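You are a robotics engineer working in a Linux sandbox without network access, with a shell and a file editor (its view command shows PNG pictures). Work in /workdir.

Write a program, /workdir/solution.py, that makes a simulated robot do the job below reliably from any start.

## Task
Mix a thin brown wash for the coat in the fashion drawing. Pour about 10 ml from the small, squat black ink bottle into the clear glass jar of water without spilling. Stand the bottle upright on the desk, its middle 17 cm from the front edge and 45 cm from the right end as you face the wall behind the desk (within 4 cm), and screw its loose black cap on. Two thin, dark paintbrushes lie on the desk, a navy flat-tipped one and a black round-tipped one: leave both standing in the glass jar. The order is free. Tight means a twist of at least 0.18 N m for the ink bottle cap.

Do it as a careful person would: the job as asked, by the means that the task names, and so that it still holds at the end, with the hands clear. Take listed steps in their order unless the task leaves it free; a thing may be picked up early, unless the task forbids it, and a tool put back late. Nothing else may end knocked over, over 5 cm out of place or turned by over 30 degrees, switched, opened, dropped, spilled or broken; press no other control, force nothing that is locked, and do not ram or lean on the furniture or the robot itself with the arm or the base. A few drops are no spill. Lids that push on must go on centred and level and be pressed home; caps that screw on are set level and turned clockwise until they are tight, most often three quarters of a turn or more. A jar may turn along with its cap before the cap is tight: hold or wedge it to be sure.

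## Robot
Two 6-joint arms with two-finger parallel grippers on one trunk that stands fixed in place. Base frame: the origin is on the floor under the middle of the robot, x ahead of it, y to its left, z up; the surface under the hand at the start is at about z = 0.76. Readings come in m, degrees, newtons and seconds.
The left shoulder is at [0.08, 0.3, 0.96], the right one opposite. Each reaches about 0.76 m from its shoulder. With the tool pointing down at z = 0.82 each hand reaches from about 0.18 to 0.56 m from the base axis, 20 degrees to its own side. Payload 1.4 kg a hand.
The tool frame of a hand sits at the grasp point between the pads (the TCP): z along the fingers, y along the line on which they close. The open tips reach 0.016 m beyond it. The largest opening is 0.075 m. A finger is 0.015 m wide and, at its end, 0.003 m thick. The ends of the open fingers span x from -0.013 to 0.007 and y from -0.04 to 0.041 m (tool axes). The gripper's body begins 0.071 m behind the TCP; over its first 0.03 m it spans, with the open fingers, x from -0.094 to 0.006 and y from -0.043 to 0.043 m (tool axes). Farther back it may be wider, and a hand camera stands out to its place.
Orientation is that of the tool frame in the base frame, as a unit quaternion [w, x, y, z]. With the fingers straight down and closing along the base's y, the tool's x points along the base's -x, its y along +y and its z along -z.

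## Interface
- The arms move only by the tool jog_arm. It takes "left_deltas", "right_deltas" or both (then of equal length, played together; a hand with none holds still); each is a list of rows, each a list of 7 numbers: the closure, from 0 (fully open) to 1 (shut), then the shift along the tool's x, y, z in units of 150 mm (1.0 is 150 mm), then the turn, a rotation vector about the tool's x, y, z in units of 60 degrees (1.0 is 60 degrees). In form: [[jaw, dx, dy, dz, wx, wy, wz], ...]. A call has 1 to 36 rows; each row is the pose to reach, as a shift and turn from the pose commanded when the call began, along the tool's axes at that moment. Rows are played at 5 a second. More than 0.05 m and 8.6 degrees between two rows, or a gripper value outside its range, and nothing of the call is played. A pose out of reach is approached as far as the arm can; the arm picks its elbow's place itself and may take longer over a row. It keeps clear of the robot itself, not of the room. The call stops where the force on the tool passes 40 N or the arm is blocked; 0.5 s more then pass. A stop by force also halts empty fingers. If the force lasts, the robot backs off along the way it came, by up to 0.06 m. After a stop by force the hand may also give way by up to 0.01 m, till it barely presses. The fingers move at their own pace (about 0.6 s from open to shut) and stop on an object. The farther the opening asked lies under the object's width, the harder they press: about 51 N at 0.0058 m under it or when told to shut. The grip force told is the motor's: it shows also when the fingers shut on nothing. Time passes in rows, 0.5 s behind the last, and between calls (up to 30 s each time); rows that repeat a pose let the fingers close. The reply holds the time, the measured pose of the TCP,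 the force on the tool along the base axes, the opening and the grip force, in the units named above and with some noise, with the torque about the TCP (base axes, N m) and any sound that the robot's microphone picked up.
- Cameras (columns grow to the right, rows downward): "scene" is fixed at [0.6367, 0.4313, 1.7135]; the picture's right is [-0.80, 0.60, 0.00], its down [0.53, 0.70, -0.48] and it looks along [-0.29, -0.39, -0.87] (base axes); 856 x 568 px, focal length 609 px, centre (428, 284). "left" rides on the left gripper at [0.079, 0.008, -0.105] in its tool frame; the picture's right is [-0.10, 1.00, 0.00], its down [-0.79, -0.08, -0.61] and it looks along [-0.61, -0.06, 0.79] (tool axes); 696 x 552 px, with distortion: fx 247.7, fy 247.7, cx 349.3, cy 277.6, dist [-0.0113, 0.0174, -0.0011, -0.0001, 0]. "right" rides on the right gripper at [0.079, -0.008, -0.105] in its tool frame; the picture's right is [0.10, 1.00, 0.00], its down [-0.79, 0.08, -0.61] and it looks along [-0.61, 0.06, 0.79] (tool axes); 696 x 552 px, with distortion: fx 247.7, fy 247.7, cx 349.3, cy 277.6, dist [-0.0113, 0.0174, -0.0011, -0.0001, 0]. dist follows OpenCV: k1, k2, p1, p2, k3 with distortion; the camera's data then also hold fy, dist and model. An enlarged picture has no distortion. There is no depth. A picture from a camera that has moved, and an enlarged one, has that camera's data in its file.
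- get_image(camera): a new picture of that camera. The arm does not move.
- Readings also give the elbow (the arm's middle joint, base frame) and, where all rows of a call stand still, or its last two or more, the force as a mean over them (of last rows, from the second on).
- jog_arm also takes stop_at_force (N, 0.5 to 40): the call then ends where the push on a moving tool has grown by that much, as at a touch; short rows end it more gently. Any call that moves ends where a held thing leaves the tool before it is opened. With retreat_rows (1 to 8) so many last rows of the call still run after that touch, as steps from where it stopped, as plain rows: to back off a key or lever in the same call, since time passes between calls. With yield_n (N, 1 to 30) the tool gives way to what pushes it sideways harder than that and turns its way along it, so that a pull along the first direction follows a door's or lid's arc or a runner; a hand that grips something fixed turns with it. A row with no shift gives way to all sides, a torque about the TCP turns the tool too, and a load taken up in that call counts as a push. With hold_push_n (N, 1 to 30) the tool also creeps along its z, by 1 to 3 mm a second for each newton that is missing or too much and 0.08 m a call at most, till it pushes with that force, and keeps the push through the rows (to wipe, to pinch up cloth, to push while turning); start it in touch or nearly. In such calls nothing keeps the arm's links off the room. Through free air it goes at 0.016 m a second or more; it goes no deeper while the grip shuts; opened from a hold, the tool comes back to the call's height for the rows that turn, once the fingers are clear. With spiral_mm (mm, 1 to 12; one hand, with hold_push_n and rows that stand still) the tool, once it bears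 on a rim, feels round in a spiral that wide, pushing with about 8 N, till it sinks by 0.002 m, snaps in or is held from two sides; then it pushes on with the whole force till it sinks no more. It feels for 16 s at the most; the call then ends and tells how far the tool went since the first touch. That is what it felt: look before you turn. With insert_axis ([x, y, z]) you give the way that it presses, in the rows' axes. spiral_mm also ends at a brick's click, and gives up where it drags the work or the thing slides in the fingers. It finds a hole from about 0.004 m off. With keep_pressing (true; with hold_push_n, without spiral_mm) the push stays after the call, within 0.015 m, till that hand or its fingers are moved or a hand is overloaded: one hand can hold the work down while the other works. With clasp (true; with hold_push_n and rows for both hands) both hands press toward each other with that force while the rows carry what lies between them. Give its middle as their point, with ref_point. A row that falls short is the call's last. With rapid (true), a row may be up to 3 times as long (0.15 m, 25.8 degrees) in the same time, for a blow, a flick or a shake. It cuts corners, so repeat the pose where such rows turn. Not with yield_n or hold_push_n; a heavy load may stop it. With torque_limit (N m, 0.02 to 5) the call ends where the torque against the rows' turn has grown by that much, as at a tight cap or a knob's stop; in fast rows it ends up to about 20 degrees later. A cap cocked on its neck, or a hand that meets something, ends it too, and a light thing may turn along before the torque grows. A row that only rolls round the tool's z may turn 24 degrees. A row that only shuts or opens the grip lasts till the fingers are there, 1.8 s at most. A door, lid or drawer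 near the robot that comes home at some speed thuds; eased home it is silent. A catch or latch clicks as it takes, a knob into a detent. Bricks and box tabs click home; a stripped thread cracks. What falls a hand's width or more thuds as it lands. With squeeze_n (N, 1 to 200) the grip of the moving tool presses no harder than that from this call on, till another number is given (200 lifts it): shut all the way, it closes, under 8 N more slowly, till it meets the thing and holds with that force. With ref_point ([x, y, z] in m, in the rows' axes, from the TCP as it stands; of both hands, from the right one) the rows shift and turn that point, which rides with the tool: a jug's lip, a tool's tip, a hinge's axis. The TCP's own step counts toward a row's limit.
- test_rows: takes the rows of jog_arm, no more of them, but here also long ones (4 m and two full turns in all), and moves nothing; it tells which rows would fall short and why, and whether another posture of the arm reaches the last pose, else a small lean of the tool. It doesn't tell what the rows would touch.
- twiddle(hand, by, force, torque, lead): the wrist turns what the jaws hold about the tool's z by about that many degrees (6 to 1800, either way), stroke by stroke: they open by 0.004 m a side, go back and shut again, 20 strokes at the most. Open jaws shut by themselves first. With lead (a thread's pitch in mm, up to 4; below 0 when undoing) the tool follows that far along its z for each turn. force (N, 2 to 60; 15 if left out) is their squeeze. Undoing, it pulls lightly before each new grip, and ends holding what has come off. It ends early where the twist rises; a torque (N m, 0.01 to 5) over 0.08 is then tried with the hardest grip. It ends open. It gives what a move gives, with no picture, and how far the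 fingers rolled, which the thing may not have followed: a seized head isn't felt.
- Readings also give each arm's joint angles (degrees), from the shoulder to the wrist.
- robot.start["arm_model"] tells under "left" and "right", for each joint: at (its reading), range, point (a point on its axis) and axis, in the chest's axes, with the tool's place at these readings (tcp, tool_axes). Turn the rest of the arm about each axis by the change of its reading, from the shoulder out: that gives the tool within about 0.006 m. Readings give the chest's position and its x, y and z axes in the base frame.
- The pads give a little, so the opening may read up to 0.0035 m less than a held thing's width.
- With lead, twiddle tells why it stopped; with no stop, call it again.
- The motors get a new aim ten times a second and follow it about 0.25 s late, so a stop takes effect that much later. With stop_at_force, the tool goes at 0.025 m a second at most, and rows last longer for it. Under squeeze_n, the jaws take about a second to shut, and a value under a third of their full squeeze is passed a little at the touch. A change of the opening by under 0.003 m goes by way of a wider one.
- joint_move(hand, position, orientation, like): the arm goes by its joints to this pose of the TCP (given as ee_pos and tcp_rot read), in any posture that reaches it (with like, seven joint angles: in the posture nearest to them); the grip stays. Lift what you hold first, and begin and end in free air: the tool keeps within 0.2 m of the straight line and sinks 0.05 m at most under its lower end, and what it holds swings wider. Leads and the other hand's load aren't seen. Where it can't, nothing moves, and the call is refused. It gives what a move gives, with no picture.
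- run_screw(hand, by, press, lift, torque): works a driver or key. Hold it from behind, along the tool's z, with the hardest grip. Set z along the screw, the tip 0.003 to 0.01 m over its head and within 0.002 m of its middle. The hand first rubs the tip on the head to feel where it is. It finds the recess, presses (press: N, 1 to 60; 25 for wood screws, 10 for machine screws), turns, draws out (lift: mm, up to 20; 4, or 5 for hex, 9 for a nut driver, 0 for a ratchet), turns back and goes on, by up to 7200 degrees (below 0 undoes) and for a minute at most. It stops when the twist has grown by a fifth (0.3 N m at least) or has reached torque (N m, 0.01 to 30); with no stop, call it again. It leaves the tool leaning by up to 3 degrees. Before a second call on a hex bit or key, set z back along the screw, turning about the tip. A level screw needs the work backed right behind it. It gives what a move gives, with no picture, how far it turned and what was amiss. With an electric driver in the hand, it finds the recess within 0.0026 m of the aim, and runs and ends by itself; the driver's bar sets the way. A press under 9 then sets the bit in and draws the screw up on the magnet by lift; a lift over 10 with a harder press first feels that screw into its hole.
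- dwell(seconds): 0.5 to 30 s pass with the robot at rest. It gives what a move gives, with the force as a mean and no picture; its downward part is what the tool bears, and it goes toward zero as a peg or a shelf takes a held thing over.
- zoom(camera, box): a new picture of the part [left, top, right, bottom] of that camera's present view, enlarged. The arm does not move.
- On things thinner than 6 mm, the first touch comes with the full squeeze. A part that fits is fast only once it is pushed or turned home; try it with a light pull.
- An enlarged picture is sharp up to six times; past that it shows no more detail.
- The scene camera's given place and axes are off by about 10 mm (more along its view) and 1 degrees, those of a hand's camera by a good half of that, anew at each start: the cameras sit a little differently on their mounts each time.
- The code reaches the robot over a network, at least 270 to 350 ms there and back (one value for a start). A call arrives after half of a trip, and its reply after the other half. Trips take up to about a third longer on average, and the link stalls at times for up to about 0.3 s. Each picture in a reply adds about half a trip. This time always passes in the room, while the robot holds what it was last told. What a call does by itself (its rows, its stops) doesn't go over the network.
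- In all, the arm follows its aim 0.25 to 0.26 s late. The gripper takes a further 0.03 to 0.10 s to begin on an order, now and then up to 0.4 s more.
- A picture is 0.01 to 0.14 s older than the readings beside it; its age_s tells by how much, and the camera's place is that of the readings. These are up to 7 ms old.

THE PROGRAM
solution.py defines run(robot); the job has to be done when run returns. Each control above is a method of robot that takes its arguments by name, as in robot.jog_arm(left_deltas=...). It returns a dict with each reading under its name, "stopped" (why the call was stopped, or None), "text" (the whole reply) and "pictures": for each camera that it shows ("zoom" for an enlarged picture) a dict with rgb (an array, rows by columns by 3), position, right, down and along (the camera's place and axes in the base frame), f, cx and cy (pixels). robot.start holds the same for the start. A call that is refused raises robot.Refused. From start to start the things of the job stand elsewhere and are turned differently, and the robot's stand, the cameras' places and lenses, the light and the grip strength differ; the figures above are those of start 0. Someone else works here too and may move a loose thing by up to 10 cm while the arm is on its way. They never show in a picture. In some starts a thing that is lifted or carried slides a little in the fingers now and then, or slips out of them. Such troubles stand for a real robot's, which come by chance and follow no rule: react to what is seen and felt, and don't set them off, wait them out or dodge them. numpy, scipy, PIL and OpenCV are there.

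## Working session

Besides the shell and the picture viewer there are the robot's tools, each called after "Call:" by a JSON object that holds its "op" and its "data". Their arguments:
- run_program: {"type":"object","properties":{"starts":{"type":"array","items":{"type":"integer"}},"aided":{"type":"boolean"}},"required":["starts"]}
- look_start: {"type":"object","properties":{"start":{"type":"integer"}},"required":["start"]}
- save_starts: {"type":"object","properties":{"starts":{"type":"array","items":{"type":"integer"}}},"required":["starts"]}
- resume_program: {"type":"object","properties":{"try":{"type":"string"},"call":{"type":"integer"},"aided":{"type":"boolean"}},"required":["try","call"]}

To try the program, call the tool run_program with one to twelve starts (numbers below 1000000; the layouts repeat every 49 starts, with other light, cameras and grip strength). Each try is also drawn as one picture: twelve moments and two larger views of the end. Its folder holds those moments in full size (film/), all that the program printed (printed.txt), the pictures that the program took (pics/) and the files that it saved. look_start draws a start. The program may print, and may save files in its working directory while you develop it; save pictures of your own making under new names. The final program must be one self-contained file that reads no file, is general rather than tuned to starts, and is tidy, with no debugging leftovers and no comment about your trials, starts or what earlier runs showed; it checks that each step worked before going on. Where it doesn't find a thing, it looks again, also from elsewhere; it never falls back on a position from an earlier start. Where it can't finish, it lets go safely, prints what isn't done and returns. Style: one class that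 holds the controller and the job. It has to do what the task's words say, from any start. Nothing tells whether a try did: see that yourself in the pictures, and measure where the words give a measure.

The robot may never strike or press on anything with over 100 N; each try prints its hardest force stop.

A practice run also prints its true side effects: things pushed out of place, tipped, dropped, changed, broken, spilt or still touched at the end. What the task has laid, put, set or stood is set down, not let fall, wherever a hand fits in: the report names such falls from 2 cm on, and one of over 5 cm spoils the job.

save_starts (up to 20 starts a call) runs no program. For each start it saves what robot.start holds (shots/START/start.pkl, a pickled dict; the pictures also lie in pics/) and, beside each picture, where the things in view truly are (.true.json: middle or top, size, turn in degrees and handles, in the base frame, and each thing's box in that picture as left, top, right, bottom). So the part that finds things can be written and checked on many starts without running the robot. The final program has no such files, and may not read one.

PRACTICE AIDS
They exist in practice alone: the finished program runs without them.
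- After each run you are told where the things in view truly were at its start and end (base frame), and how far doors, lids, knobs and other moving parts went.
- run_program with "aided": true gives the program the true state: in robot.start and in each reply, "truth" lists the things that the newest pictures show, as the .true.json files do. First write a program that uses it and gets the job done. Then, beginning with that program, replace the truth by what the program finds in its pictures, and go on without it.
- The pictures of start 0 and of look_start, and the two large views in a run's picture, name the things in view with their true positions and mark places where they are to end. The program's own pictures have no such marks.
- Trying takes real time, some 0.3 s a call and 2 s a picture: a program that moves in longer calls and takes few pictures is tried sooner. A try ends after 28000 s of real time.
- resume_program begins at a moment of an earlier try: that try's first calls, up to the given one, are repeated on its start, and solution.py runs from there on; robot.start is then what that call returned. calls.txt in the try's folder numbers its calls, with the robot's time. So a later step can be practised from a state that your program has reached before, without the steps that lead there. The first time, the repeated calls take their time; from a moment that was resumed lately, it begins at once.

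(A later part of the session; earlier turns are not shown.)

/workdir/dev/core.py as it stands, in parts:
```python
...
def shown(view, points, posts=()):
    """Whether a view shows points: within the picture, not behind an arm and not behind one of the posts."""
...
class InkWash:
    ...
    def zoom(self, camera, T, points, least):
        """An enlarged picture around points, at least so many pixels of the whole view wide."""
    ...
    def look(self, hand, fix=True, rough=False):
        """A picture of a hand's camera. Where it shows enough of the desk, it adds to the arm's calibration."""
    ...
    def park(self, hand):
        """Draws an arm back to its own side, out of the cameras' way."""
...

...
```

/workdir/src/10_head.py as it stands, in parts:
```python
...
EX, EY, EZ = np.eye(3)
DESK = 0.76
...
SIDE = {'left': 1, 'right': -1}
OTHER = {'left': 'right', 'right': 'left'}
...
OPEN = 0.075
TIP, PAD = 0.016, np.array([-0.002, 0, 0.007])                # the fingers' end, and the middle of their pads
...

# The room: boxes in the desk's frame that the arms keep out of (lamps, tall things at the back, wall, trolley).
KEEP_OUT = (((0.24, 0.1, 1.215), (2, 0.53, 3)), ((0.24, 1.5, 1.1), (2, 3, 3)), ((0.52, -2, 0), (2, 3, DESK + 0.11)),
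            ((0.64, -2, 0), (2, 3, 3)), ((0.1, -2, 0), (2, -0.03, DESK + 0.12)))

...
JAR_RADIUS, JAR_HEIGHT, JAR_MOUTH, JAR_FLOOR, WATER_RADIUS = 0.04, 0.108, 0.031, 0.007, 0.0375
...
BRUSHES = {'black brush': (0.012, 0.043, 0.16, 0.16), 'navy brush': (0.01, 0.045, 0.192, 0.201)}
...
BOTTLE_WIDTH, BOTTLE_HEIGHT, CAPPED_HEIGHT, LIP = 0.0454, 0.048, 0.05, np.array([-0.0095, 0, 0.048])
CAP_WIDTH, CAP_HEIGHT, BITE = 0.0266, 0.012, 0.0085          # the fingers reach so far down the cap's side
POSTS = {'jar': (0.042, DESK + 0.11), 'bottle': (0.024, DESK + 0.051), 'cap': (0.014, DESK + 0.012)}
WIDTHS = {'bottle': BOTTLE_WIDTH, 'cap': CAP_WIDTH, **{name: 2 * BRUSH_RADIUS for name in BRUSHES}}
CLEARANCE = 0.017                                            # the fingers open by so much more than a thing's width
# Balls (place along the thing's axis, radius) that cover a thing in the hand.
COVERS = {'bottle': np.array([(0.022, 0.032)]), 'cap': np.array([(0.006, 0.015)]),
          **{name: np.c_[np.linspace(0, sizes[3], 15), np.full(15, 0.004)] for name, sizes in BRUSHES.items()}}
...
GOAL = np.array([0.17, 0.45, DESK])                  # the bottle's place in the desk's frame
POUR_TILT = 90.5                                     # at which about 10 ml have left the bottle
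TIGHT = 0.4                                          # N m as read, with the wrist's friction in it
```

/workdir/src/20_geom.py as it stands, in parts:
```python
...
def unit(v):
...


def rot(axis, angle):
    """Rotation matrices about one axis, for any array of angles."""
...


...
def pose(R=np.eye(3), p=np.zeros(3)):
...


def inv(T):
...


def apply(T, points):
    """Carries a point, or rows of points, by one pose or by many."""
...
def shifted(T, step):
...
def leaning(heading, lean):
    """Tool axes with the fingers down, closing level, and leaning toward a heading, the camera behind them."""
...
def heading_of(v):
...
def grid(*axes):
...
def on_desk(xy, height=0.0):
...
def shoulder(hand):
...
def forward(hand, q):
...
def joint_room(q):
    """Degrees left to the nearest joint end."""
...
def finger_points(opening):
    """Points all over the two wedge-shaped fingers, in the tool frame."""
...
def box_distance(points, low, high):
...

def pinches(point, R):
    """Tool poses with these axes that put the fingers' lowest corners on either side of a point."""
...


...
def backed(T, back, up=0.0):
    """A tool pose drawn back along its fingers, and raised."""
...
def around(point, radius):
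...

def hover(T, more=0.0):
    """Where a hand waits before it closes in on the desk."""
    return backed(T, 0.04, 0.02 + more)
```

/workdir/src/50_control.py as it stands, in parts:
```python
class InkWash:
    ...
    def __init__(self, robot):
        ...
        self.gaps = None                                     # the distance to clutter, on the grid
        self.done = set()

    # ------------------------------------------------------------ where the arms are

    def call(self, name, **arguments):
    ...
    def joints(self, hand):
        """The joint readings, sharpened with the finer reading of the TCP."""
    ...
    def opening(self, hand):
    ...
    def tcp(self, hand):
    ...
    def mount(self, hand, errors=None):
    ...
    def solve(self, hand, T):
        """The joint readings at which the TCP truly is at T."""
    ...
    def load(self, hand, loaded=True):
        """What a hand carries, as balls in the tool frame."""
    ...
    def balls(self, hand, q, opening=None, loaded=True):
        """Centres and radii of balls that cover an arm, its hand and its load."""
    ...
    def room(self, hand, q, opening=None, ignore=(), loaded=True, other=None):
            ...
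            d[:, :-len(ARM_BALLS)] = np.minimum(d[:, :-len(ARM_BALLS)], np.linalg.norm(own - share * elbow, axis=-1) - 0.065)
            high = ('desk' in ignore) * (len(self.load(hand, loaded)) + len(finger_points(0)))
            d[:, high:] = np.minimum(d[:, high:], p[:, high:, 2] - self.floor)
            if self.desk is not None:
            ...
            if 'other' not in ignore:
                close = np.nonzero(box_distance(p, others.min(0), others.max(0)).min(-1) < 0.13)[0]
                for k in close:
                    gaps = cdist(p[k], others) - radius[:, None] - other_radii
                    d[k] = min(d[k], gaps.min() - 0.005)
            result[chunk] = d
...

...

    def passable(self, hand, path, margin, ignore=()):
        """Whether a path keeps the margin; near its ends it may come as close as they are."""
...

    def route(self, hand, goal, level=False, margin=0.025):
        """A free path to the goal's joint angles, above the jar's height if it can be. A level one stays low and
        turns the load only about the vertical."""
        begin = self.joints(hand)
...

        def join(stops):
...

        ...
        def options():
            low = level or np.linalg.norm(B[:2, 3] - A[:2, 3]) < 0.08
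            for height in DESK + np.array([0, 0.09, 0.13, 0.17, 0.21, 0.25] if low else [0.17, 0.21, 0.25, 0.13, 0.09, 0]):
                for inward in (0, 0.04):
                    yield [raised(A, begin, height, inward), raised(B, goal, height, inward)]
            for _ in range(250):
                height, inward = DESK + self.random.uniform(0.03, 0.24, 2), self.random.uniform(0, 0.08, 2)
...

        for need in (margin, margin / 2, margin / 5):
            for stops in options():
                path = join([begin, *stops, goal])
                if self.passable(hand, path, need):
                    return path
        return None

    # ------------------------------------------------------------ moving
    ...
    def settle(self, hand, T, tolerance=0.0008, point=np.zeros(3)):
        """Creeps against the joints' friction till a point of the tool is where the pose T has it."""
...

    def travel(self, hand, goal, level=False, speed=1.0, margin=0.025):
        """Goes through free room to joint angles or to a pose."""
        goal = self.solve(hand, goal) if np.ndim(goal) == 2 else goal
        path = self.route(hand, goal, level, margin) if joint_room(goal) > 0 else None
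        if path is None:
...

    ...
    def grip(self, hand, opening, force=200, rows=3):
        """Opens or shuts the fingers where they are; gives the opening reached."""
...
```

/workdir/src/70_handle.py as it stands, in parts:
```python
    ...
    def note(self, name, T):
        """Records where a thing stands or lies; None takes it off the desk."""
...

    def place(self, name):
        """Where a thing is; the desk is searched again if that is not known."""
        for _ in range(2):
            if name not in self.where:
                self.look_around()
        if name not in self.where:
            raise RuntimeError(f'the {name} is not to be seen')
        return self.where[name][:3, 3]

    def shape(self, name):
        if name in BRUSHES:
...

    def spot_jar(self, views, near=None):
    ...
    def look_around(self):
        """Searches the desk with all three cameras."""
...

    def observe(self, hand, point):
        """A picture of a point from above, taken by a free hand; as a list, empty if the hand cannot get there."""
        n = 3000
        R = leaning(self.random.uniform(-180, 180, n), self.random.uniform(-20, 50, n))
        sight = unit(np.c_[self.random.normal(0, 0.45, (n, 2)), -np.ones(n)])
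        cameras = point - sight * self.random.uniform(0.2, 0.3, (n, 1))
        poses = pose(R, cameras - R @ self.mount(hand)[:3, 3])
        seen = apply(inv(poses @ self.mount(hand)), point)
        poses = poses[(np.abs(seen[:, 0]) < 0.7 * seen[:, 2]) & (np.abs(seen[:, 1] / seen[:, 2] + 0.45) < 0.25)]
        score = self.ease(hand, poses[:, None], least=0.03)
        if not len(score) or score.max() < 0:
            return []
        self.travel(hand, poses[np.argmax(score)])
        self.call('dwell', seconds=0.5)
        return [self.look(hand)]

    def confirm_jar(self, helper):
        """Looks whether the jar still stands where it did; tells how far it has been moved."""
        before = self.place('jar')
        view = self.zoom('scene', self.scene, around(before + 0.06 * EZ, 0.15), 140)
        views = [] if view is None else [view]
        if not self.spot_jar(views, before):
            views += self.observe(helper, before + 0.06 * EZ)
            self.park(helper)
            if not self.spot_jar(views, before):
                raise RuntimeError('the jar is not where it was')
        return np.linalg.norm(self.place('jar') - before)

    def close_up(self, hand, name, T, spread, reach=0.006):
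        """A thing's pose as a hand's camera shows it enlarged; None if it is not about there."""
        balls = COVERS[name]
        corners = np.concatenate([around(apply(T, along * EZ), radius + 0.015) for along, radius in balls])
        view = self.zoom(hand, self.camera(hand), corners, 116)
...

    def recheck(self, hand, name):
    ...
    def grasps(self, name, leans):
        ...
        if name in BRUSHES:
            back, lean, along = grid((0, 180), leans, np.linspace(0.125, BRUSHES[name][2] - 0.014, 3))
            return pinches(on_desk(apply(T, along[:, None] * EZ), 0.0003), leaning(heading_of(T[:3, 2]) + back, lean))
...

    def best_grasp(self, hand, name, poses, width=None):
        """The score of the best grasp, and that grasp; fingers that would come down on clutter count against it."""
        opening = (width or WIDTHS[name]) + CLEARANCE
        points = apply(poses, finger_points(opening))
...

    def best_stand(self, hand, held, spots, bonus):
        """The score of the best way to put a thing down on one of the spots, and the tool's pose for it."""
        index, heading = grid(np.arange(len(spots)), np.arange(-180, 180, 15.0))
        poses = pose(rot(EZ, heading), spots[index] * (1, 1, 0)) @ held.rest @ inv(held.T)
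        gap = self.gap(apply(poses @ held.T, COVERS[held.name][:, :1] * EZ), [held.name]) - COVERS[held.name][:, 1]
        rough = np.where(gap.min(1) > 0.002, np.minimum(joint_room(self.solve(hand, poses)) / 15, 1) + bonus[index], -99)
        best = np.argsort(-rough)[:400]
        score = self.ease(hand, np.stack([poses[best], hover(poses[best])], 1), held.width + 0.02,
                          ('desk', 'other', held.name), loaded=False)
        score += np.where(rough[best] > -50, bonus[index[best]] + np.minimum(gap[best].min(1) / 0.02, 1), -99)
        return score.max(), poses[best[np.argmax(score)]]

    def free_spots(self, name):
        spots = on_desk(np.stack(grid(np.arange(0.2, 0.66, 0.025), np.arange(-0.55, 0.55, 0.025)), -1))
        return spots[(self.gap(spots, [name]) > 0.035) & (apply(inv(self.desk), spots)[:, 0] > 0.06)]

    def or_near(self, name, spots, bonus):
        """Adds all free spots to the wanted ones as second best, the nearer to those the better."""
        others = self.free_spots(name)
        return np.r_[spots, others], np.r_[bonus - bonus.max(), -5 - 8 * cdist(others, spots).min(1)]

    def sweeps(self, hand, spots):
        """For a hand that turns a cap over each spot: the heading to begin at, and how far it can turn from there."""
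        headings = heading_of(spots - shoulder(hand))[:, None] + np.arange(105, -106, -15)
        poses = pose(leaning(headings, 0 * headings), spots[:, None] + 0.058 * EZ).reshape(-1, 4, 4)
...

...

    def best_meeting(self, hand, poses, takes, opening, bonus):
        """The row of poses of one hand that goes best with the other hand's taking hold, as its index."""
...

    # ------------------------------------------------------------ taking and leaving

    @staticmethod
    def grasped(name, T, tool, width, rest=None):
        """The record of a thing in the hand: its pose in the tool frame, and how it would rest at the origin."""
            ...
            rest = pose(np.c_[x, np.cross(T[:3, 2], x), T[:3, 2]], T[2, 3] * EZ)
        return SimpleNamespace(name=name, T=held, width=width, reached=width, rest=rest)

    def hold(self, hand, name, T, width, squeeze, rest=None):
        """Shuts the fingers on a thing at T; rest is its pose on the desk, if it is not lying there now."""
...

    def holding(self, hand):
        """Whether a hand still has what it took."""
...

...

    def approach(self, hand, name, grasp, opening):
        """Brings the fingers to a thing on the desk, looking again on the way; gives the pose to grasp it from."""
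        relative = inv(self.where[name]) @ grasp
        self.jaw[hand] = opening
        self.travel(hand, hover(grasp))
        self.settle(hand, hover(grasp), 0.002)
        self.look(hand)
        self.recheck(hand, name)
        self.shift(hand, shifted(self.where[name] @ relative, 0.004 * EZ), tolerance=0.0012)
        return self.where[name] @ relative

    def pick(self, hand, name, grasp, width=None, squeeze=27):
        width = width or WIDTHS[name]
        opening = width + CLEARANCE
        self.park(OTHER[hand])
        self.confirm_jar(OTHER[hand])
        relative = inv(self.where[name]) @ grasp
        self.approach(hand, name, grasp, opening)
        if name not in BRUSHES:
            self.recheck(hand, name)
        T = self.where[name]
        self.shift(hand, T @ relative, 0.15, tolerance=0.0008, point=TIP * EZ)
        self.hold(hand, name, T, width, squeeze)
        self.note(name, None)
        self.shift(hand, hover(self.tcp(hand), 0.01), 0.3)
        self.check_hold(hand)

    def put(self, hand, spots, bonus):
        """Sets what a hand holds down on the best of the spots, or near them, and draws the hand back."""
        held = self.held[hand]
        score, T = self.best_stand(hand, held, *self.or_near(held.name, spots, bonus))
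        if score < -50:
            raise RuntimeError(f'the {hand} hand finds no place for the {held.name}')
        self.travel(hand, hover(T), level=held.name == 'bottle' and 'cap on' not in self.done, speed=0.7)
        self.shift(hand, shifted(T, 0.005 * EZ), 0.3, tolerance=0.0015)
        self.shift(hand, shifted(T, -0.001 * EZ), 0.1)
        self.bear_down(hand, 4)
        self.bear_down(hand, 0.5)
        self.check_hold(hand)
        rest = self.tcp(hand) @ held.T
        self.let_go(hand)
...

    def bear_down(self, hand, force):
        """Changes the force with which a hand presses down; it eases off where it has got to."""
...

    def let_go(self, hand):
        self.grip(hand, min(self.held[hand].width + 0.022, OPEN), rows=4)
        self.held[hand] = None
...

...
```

```bash
cd /workdir && cp -r src /tmp/src_before && python3 - <<'EOF'
def edit(p, *pairs):
    s=open(p).read()
    for a,b in pairs:
        assert s.count(a)==1, (p,a,s.count(a))
        s=s.replace(a,b)
    open(p,'w').write(s)
def between(p,a,b,new):
    s=open(p).read(); i=s.index(a); j=s.index(b,i) if b else len(s)
    open(p,'w').write(s[:i]+new+s[j:])

edit('src/10_head.py',
("""# The room: boxes in the desk's frame that the arms keep out of (lamps, tall things at the back, wall, trolley).
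KEEP_OUT = (((0.24, 0.1, 1.215), (2, 0.53, 3)), ((0.24, 1.5, 1.1), (2, 3, 3)), ((0.52, -2, 0), (2, 3, DESK + 0.11)),
            ((0.64, -2, 0), (2, 3, 3)), ((0.1, -2, 0), (2, -0.03, DESK + 0.12)))""",
"""# The room: boxes in the desk's frame that the arms keep out of (lamps, tall things at the back, wall, trolley).
KEEP_OUT = (((0.24, 0.1, 1.215), (2, 0.53, 3)), ((0.24, 1.5, 1.1), (2, 3, 3)), ((0.52, -2, 0), (2, 3, DESK + 0.11)),
            ((0.39, -2, 0), (2, 0.35, DESK + 0.07)), ((0.64, -2, 0), (2, 3, 3)), ((0.1, -2, 0), (2, -0.03, DESK + 0.12)))"""),
("CAP_WIDTH, CAP_HEIGHT, BITE = 0.0266, 0.012, 0.0085          # the fingers reach so far down the cap's side",
 "CAP_WIDTH, CAP_HEIGHT, BITE = 0.0266, 0.012, 0.0105          # the fingers reach so far down the cap's side"),
("CLEARANCE = 0.017 ", "SQUEEZES = {'bottle': 55, 'cap': 45, **dict.fromkeys(BRUSHES, 35)}\nCLEARANCE = 0.017 "),
("TIGHT = 0.4                                          # N m as read, with the wrist's friction in it\n",
 """TIGHT = 0.3                                          # N m, with a margin for the wrist's friction
STROKE = 14                                          # how far the cap can be turned either way beside a second hand
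HEADINGS = np.arange(-180, 180, 15.0)
PATIENCE = 2800                                      # seconds after which nothing is tried anew
"""))
edit('src/20_geom.py',
('''def hover(T, more=0.0):
    """Where a hand waits before it closes in on the desk."""
    return backed(T, 0.04, 0.02 + more)''','''def hover(T):
    """Where a hand waits before it closes in on the desk."""
    return backed(T, 0.04, 0.02)


def lifted(T):
    """Where a hand is with a thing just off the desk."""
    return backed(T, 0.016, 0.016)


def aside(T):
    """Where a leaning hand waits to slide in level with the desk."""
    return shifted(T, 0.012 * EZ - 0.075 * unit(T[..., :3, 2] * (1, 1, 0)))'''))

edit('src/50_control.py',
("""        may be ignored by name, and the 'desk' as far as fingers and load are concerned.\"\"\"""",
 """        may be ignored by name, the 'desk' as far as fingers and load are concerned, and 'fingers' among themselves.\"\"\""""),
("""            high = ('desk' in ignore) * (len(self.load(hand, loaded)) + len(finger_points(0)))
""","""            high = ('desk' in ignore) * (len(self.load(hand, loaded)) + len(finger_points(0)))
"""),
("""                    gaps = cdist(p[k], others) - radius[:, None] - other_radii
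                    d[k] = min(d[k], gaps.min() - 0.005)""","""                    d[k] = min(d[k], (cdist(p[k], others) - sizes).min() - 0.005)"""),
("""                close = np.nonzero(box_distance(p, others.min(0), others.max(0)).min(-1) < 0.13)[0]
                for k in close:
""","""                sizes = radius[:, None] + other_radii
                sizes[sizes == 0] -= 'fingers' in ignore
                for k in np.nonzero(box_distance(p, others.min(0), others.max(0)).min(-1) < 0.13)[0]:
"""))
between('src/50_control.py','    def passable(','    def route(','''    def leeway(self, hand, path):
        """The least room along a path, apart from its ends, near which it may come as close as they are."""
        if joint_room(path).min() <= 0 or np.abs(np.diff(path, axis=0)).max() > 12:
            return -1.0
        room = self.room(hand, path)
        run = np.r_[0, np.cumsum(np.linalg.norm(np.diff(forward(hand, path)[:, :3, 3], axis=0), axis=1))]
        need = np.minimum(room[0] + 0.15 * run, room[-1] + 0.15 * (run[-1] - run)) - 0.002
        return room[room < need].min(initial=1.0)

''')
edit('src/50_control.py',
('''    def route(self, hand, goal, level=False, margin=0.025):
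        """A free path to the goal's joint angles, above the jar's height if it can be. A level one stays low and
        turns the load only about the vertical."""''','''    def route(self, hand, goal, level=False):
        """A free path to the goal's joint angles: low with a load, else above the jar's height if it can be.
        A level one turns the load only about the vertical."""'''),
("""            low = level or np.linalg.norm(B[:2, 3] - A[:2, 3]) < 0.08
            for height in DESK + np.array([0, 0.09, 0.13, 0.17, 0.21, 0.25] if low else [0.17, 0.21, 0.25, 0.13, 0.09, 0]):""",
"""            low = self.held[hand] or np.linalg.norm(B[:2, 3] - A[:2, 3]) < 0.08
            for height in DESK + np.array([0, 7, 10, 13, 17, 21, 25] if low else [17, 21, 25, 13, 9, 0]) / 100:"""),
("for _ in range(250):","for _ in range(400):"),
("""        for need in (margin, margin / 2, margin / 5):
            for stops in options():
                path = join([begin, *stops, goal])
                if self.passable(hand, path, need):
                    return path
        return None
""","""        margin, most, best = 0.012 if self.held[hand] else 0.025, 0.004, None
        for k, stops in enumerate(options()):
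            path = join([begin, *stops, goal])
            leeway = self.leeway(hand, path)
            if leeway > most:
                most, best = leeway, path
            if best is not None and most >= margin * min(1, 30 / (k + 16)):
                break
        return best
"""),
("def travel(self, hand, goal, level=False, speed=1.0, margin=0.025):","def travel(self, hand, goal, level=False, speed=1.0):"),
("self.route(hand, goal, level, margin) if","self.route(hand, goal, level) if"),
("        self.done = set()\n","        self.done = set()\n        self.troubled = False\n"))

p='src/70_handle.py'
between(p,'    def place(','    def shape(','''    def place(self, name):
        """Where a thing is; the desk is searched again if that is not known."""
        if name not in self.where:
            self.look_around()
        if name not in self.where:
            raise RuntimeError(f'the {name} is not to be seen')
        return self.where[name][:3, 3]

''')
between(p,'    def observe(','    def close_up(','''    def observe(self, hand, point):
        """A picture of a point from above, taken by a free hand; as a list, empty if the hand cannot get there."""
        n = 3000
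        R = leaning(self.random.uniform(-180, 180, n), self.random.uniform(-20, 50, n))
        sight = unit(np.c_[self.random.normal(0, 0.45, (n, 2)), -np.ones(n)])
        cameras = point - sight * self.random.uniform(0.2, 0.3, (n, 1))
        poses = pose(R, cameras - R @ self.mount(hand)[:3, 3])
        seen = apply(inv(poses @ self.mount(hand)), point)
        centred = (np.abs(seen[:, 0]) < 0.7 * seen[:, 2]) & (np.abs(seen[:, 1] / seen[:, 2] + 0.45) < 0.25)
        centres, radii = self.balls(OTHER[hand], self.joints(OTHER[hand]), loaded=False)
        free = (np.linalg.norm(np.cross(centres - point, sight[centred, None]), axis=-1) - radii).min(1)
        score = self.ease(hand, poses[centred, None], least=0.03) + 2 * np.minimum(free / 0.06, 1)
        if not len(score) or score.max() < -9:
            return []
        self.travel(hand, poses[centred][np.argmax(score)])
        self.call('dwell', seconds=0.5)
        return [self.look(hand)]

    def confirm_jar(self, helper):
        """Looks whether the jar still stands where it did; tells how far it has been moved."""
        before = self.place('jar')
        rim = on_desk(before + WATER_RADIUS * rot(EZ, HEADINGS)[..., 0], self.level - DESK)
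        view = self.zoom('scene', self.scene, around(rim.mean(0), 0.15), 140)
        views = [view] if view is not None and shown(view, rim).mean() > 0.7 else []
        if not (views and self.spot_jar(views, before)) or np.linalg.norm(self.place('jar') - before) > 0.004:
            views += self.observe(helper, rim.mean(0))
            self.park(helper)
            if not (views and self.spot_jar(views, before)):
                raise RuntimeError('the jar is not where it was')
        return np.linalg.norm(self.place('jar') - before)

''')
between(p,'    def best_stand(','    def sweeps(','''    def best_stand(self, hand, held, spots, bonus):
        """The score of the best way to put a thing down, and the tool's pose for it. The bonus rates each spot
        with the thing turned by each of the headings; other free spots are second best, the nearer the better."""
        others = self.free_spots(held.name)
        bonus = np.concatenate([np.broadcast_to(b.reshape(len(b), -1), (len(b), len(HEADINGS))).ravel()
                                for b in (bonus - bonus.max(), -5 - 8 * cdist(others, spots).min(1))])
        poses = placings(np.r_[spots, others]) @ held.rest @ inv(held.T)
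        gap = self.gap(apply(poses @ held.T, COVERS[held.name][:, :1] * EZ), [held.name]) - COVERS[held.name][:, 1]
        rough = np.where(gap.min(1) > 0.002, np.minimum(joint_room(self.solve(hand, poses)) / 15, 1) + bonus, -99)
        rough[joint_room(self.solve(hand, hover(poses))) < 2] = -99
        best = np.argsort(-rough)[:400]
        score = self.ease(hand, np.stack([poses[best], hover(poses[best])], 1), held.width + 0.02,
                          ('desk', 'other', held.name), loaded=False)
        score += np.where(rough[best] > -50, bonus[best] + np.minimum(gap[best].min(1) / 0.02, 1), -99)
        return score.max(), poses[best[np.argmax(score)]]

    def free_spots(self, name):
        """Spots on the desk with room for a thing, on a grid through the bottle's goal."""
        local = GOAL + np.stack(grid(np.arange(-5, 12), np.arange(-20, 40), [0]), -1) * 0.02
        spots = apply(self.desk, local)
        reach = cdist(spots[:, :2], [shoulder(hand)[:2] for hand in SIDE]).min(1)
        return spots[(self.gap(spots, [name]) > 0.035) & (reach < 0.6)]

''')
edit('src/20_geom.py',('def pinches(point, R):','''def placings(spots):
    """The motions that carry a thing from the origin to each spot, turned by each of the headings."""
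    return pose(rot(EZ, HEADINGS), spots[:, None] * (1, 1, 0)).reshape(-1, 4, 4)


def pinches(point, R):'''))
between(p,'    def best_meeting(','    # ------------------------------------------------------------ taking','')
between(p,'    def hold(','    def holding(','''    def shut(self, hand, name, width):
        """Shuts the fingers on a thing of a known width."""
        reached = self.grip(hand, 0, SQUEEZES[name], 7)
        if not max(width - 0.005, 0.0008) < reached < width + 0.003:
            self.grip(hand, min(width + 0.012, OPEN))
            raise RuntimeError(f'the {hand} hand has missed the {name}')

    def hold(self, hand, name, T, rest=None):
        """Takes hold of a thing at T; rest is its pose on the desk, if it is not lying there now."""
        self.shut(hand, name, WIDTHS[name])
        self.held[hand] = self.grasped(name, T, self.tcp(hand), rest)
        self.held[hand].reached = self.opening(hand)

''')
edit(p,("def grasped(name, T, tool, width, rest=None):","def grasped(name, T, tool, rest=None):"),
("return SimpleNamespace(name=name, T=held, width=width, reached=width, rest=rest)","return SimpleNamespace(name=name, T=held, reached=WIDTHS[name], rest=rest)"),
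("hover(poses[best])], 1), held.width + 0.02,","hover(poses[best])], 1), WIDTHS[held.name] + 0.02,"),
("def best_grasp(self, hand, name, poses, width=None):","def best_grasp(self, hand, name, poses):"),
("opening = (width or WIDTHS[name]) + CLEARANCE","opening = WIDTHS[name] + CLEARANCE"),
("self.grip(hand, min(self.held[hand].width + 0.022, OPEN), rows=4)","self.grip(hand, WIDTHS[self.held[hand].name] + 0.02, rows=4)"),
("np.linspace(0.125, BRUSHES[name][2] - 0.014, 3))","np.linspace(0.125, BRUSHES[name][2] - 0.014, 3))"))
between(p,'    def approach(','    def bear_down(','''    def approach(self, hand, name, grasp, opening):
        """Brings a hand near a thing on the desk and looks again; gives the grasp as the thing then lies."""
        relative = inv(self.where[name]) @ grasp
        self.jaw[hand] = opening
        self.travel(hand, hover(grasp))
        self.settle(hand, hover(grasp), 0.002)
        self.look(hand)
        self.recheck(hand, name)
        return self.where[name] @ relative

    def close_in(self, hand, name, grasp, opening):
        """Brings the open fingers to either side of a thing on the desk."""
        relative = inv(self.where[name]) @ grasp
        self.shift(hand, shifted(self.approach(hand, name, grasp, opening), 0.004 * EZ), tolerance=0.0012)
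        if name not in BRUSHES:
            self.recheck(hand, name)
        self.shift(hand, self.where[name] @ relative, 0.15, tolerance=0.0008, point=TIP * EZ)

    def pick(self, hand, name, grasp):
        self.park(OTHER[hand])
        self.confirm_jar(OTHER[hand])
        self.close_in(hand, name, grasp, WIDTHS[name] + CLEARANCE)
        self.hold(hand, name, self.where[name])
        self.note(name, None)
        self.shift(hand, lifted(self.tcp(hand)), 0.3)
        self.check_hold(hand)

    def put(self, hand, spots, bonus):
        """Sets what a hand holds down on the best of the spots, or near them, and draws the hand back."""
        held = self.held[hand]
        self.measure_held(hand)
        score, T = self.best_stand(hand, held, spots, bonus)
        if score < -50:
            raise RuntimeError(f'the {hand} hand finds no place for the {held.name}')
        self.travel(hand, lifted(T), level=held.name == 'bottle', speed=0.7)
        before = held.T
        self.measure_held(hand)
        T = T @ before @ inv(held.T)
        self.shift(hand, shifted(T, 0.005 * EZ), 0.3, tolerance=0.0015)
        self.shift(hand, shifted(T, -0.001 * EZ), 0.1)
        self.bear_down(hand, 4)
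        self.bear_down(hand, 0.5)
        self.check_hold(hand)
        rest = self.tcp(hand) @ held.T
        self.let_go(hand)
        self.note(held.name, shifted(pose(rot(EZ, heading_of(rest[:3, 1]) - heading_of(held.rest[:3, 1]))) @ held.rest,
                                     rest[:3, 3] * (1, 1, 0)))
        self.shift(hand, hover(self.tcp(hand)))
        self.recheck(hand, held.name)

    def carry(self, name, spots, bonus):
        """Brings a thing to the best of the spots that a hand can take it to, or nearer to them."""
        if not len(spots):
            raise RuntimeError(f'there is no free place for the {name}')
        plans = [(-99, None, None)]
        for hand, lean in product(SIDE, (0, 15, 30, 42, 49, 54)):
            score, grasp = self.best_grasp(hand, name, self.grasps(name, [lean]))
            if score > -9:
                score += self.best_stand(hand, self.grasped(name, self.where[name], grasp), spots, bonus)[0]
                plans.append((score - lean / 100, hand, grasp))
        score, hand, grasp = max(plans, key=lambda plan: plan[0])
        if score < -50:
            raise RuntimeError(f'the {name} cannot be brought to its place')
        self.pick(hand, name, grasp)
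        self.put(hand, spots, bonus)

''')
EOF
sed -n '/def sweeps/,/taking and/p' src/70_handle.py
```

```text
    def sweeps(self, hand, spots):
        """For a hand that turns a cap over each spot: the heading to begin at, and how far it can turn from there."""
        headings = heading_of(spots - shoulder(hand))[:, None] + np.arange(105, -106, -15)
        poses = pose(leaning(headings, 0 * headings), spots[:, None] + 0.058 * EZ).reshape(-1, 4, 4)
        free = self.ease(hand, np.stack([poses, shifted(poses, 0.09 * EZ)], 1), 0.045, ('bottle', 'cap', 'other'),
                         0.012, loaded=False).reshape(headings.shape) > 0
        runs = free.astype(int)
        for k in range(runs.shape[1] - 2, -1, -1):
            runs[:, k] *= 1 + runs[:, k + 1]
        return headings[np.arange(len(spots)), runs.argmax(1)], 15.0 * (runs.max(1) - 1)

    def working_spots(self, hand, name):
        """Spots where a hand can work on a thing from above, and how good they are."""
        spots = self.free_spots(name)
        reach = np.linalg.norm((spots - shoulder(hand))[:, :2], axis=1)
        spots, reach = spots[reach < 0.5], reach[reach < 0.5]
        bonus = self.sweeps(hand, spots)[1] / 70 - 5 * np.abs(reach - 0.37) if len(spots) else reach
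        for other in {'bottle', 'cap'} & set(self.where) - {name}:
            bonus += 10 * np.minimum(np.linalg.norm(spots - self.place(other), axis=1) - 0.16, 0)
        return spots[bonus > 1], bonus[bonus > 1]

    # ------------------------------------------------------------ taking and leaving
```

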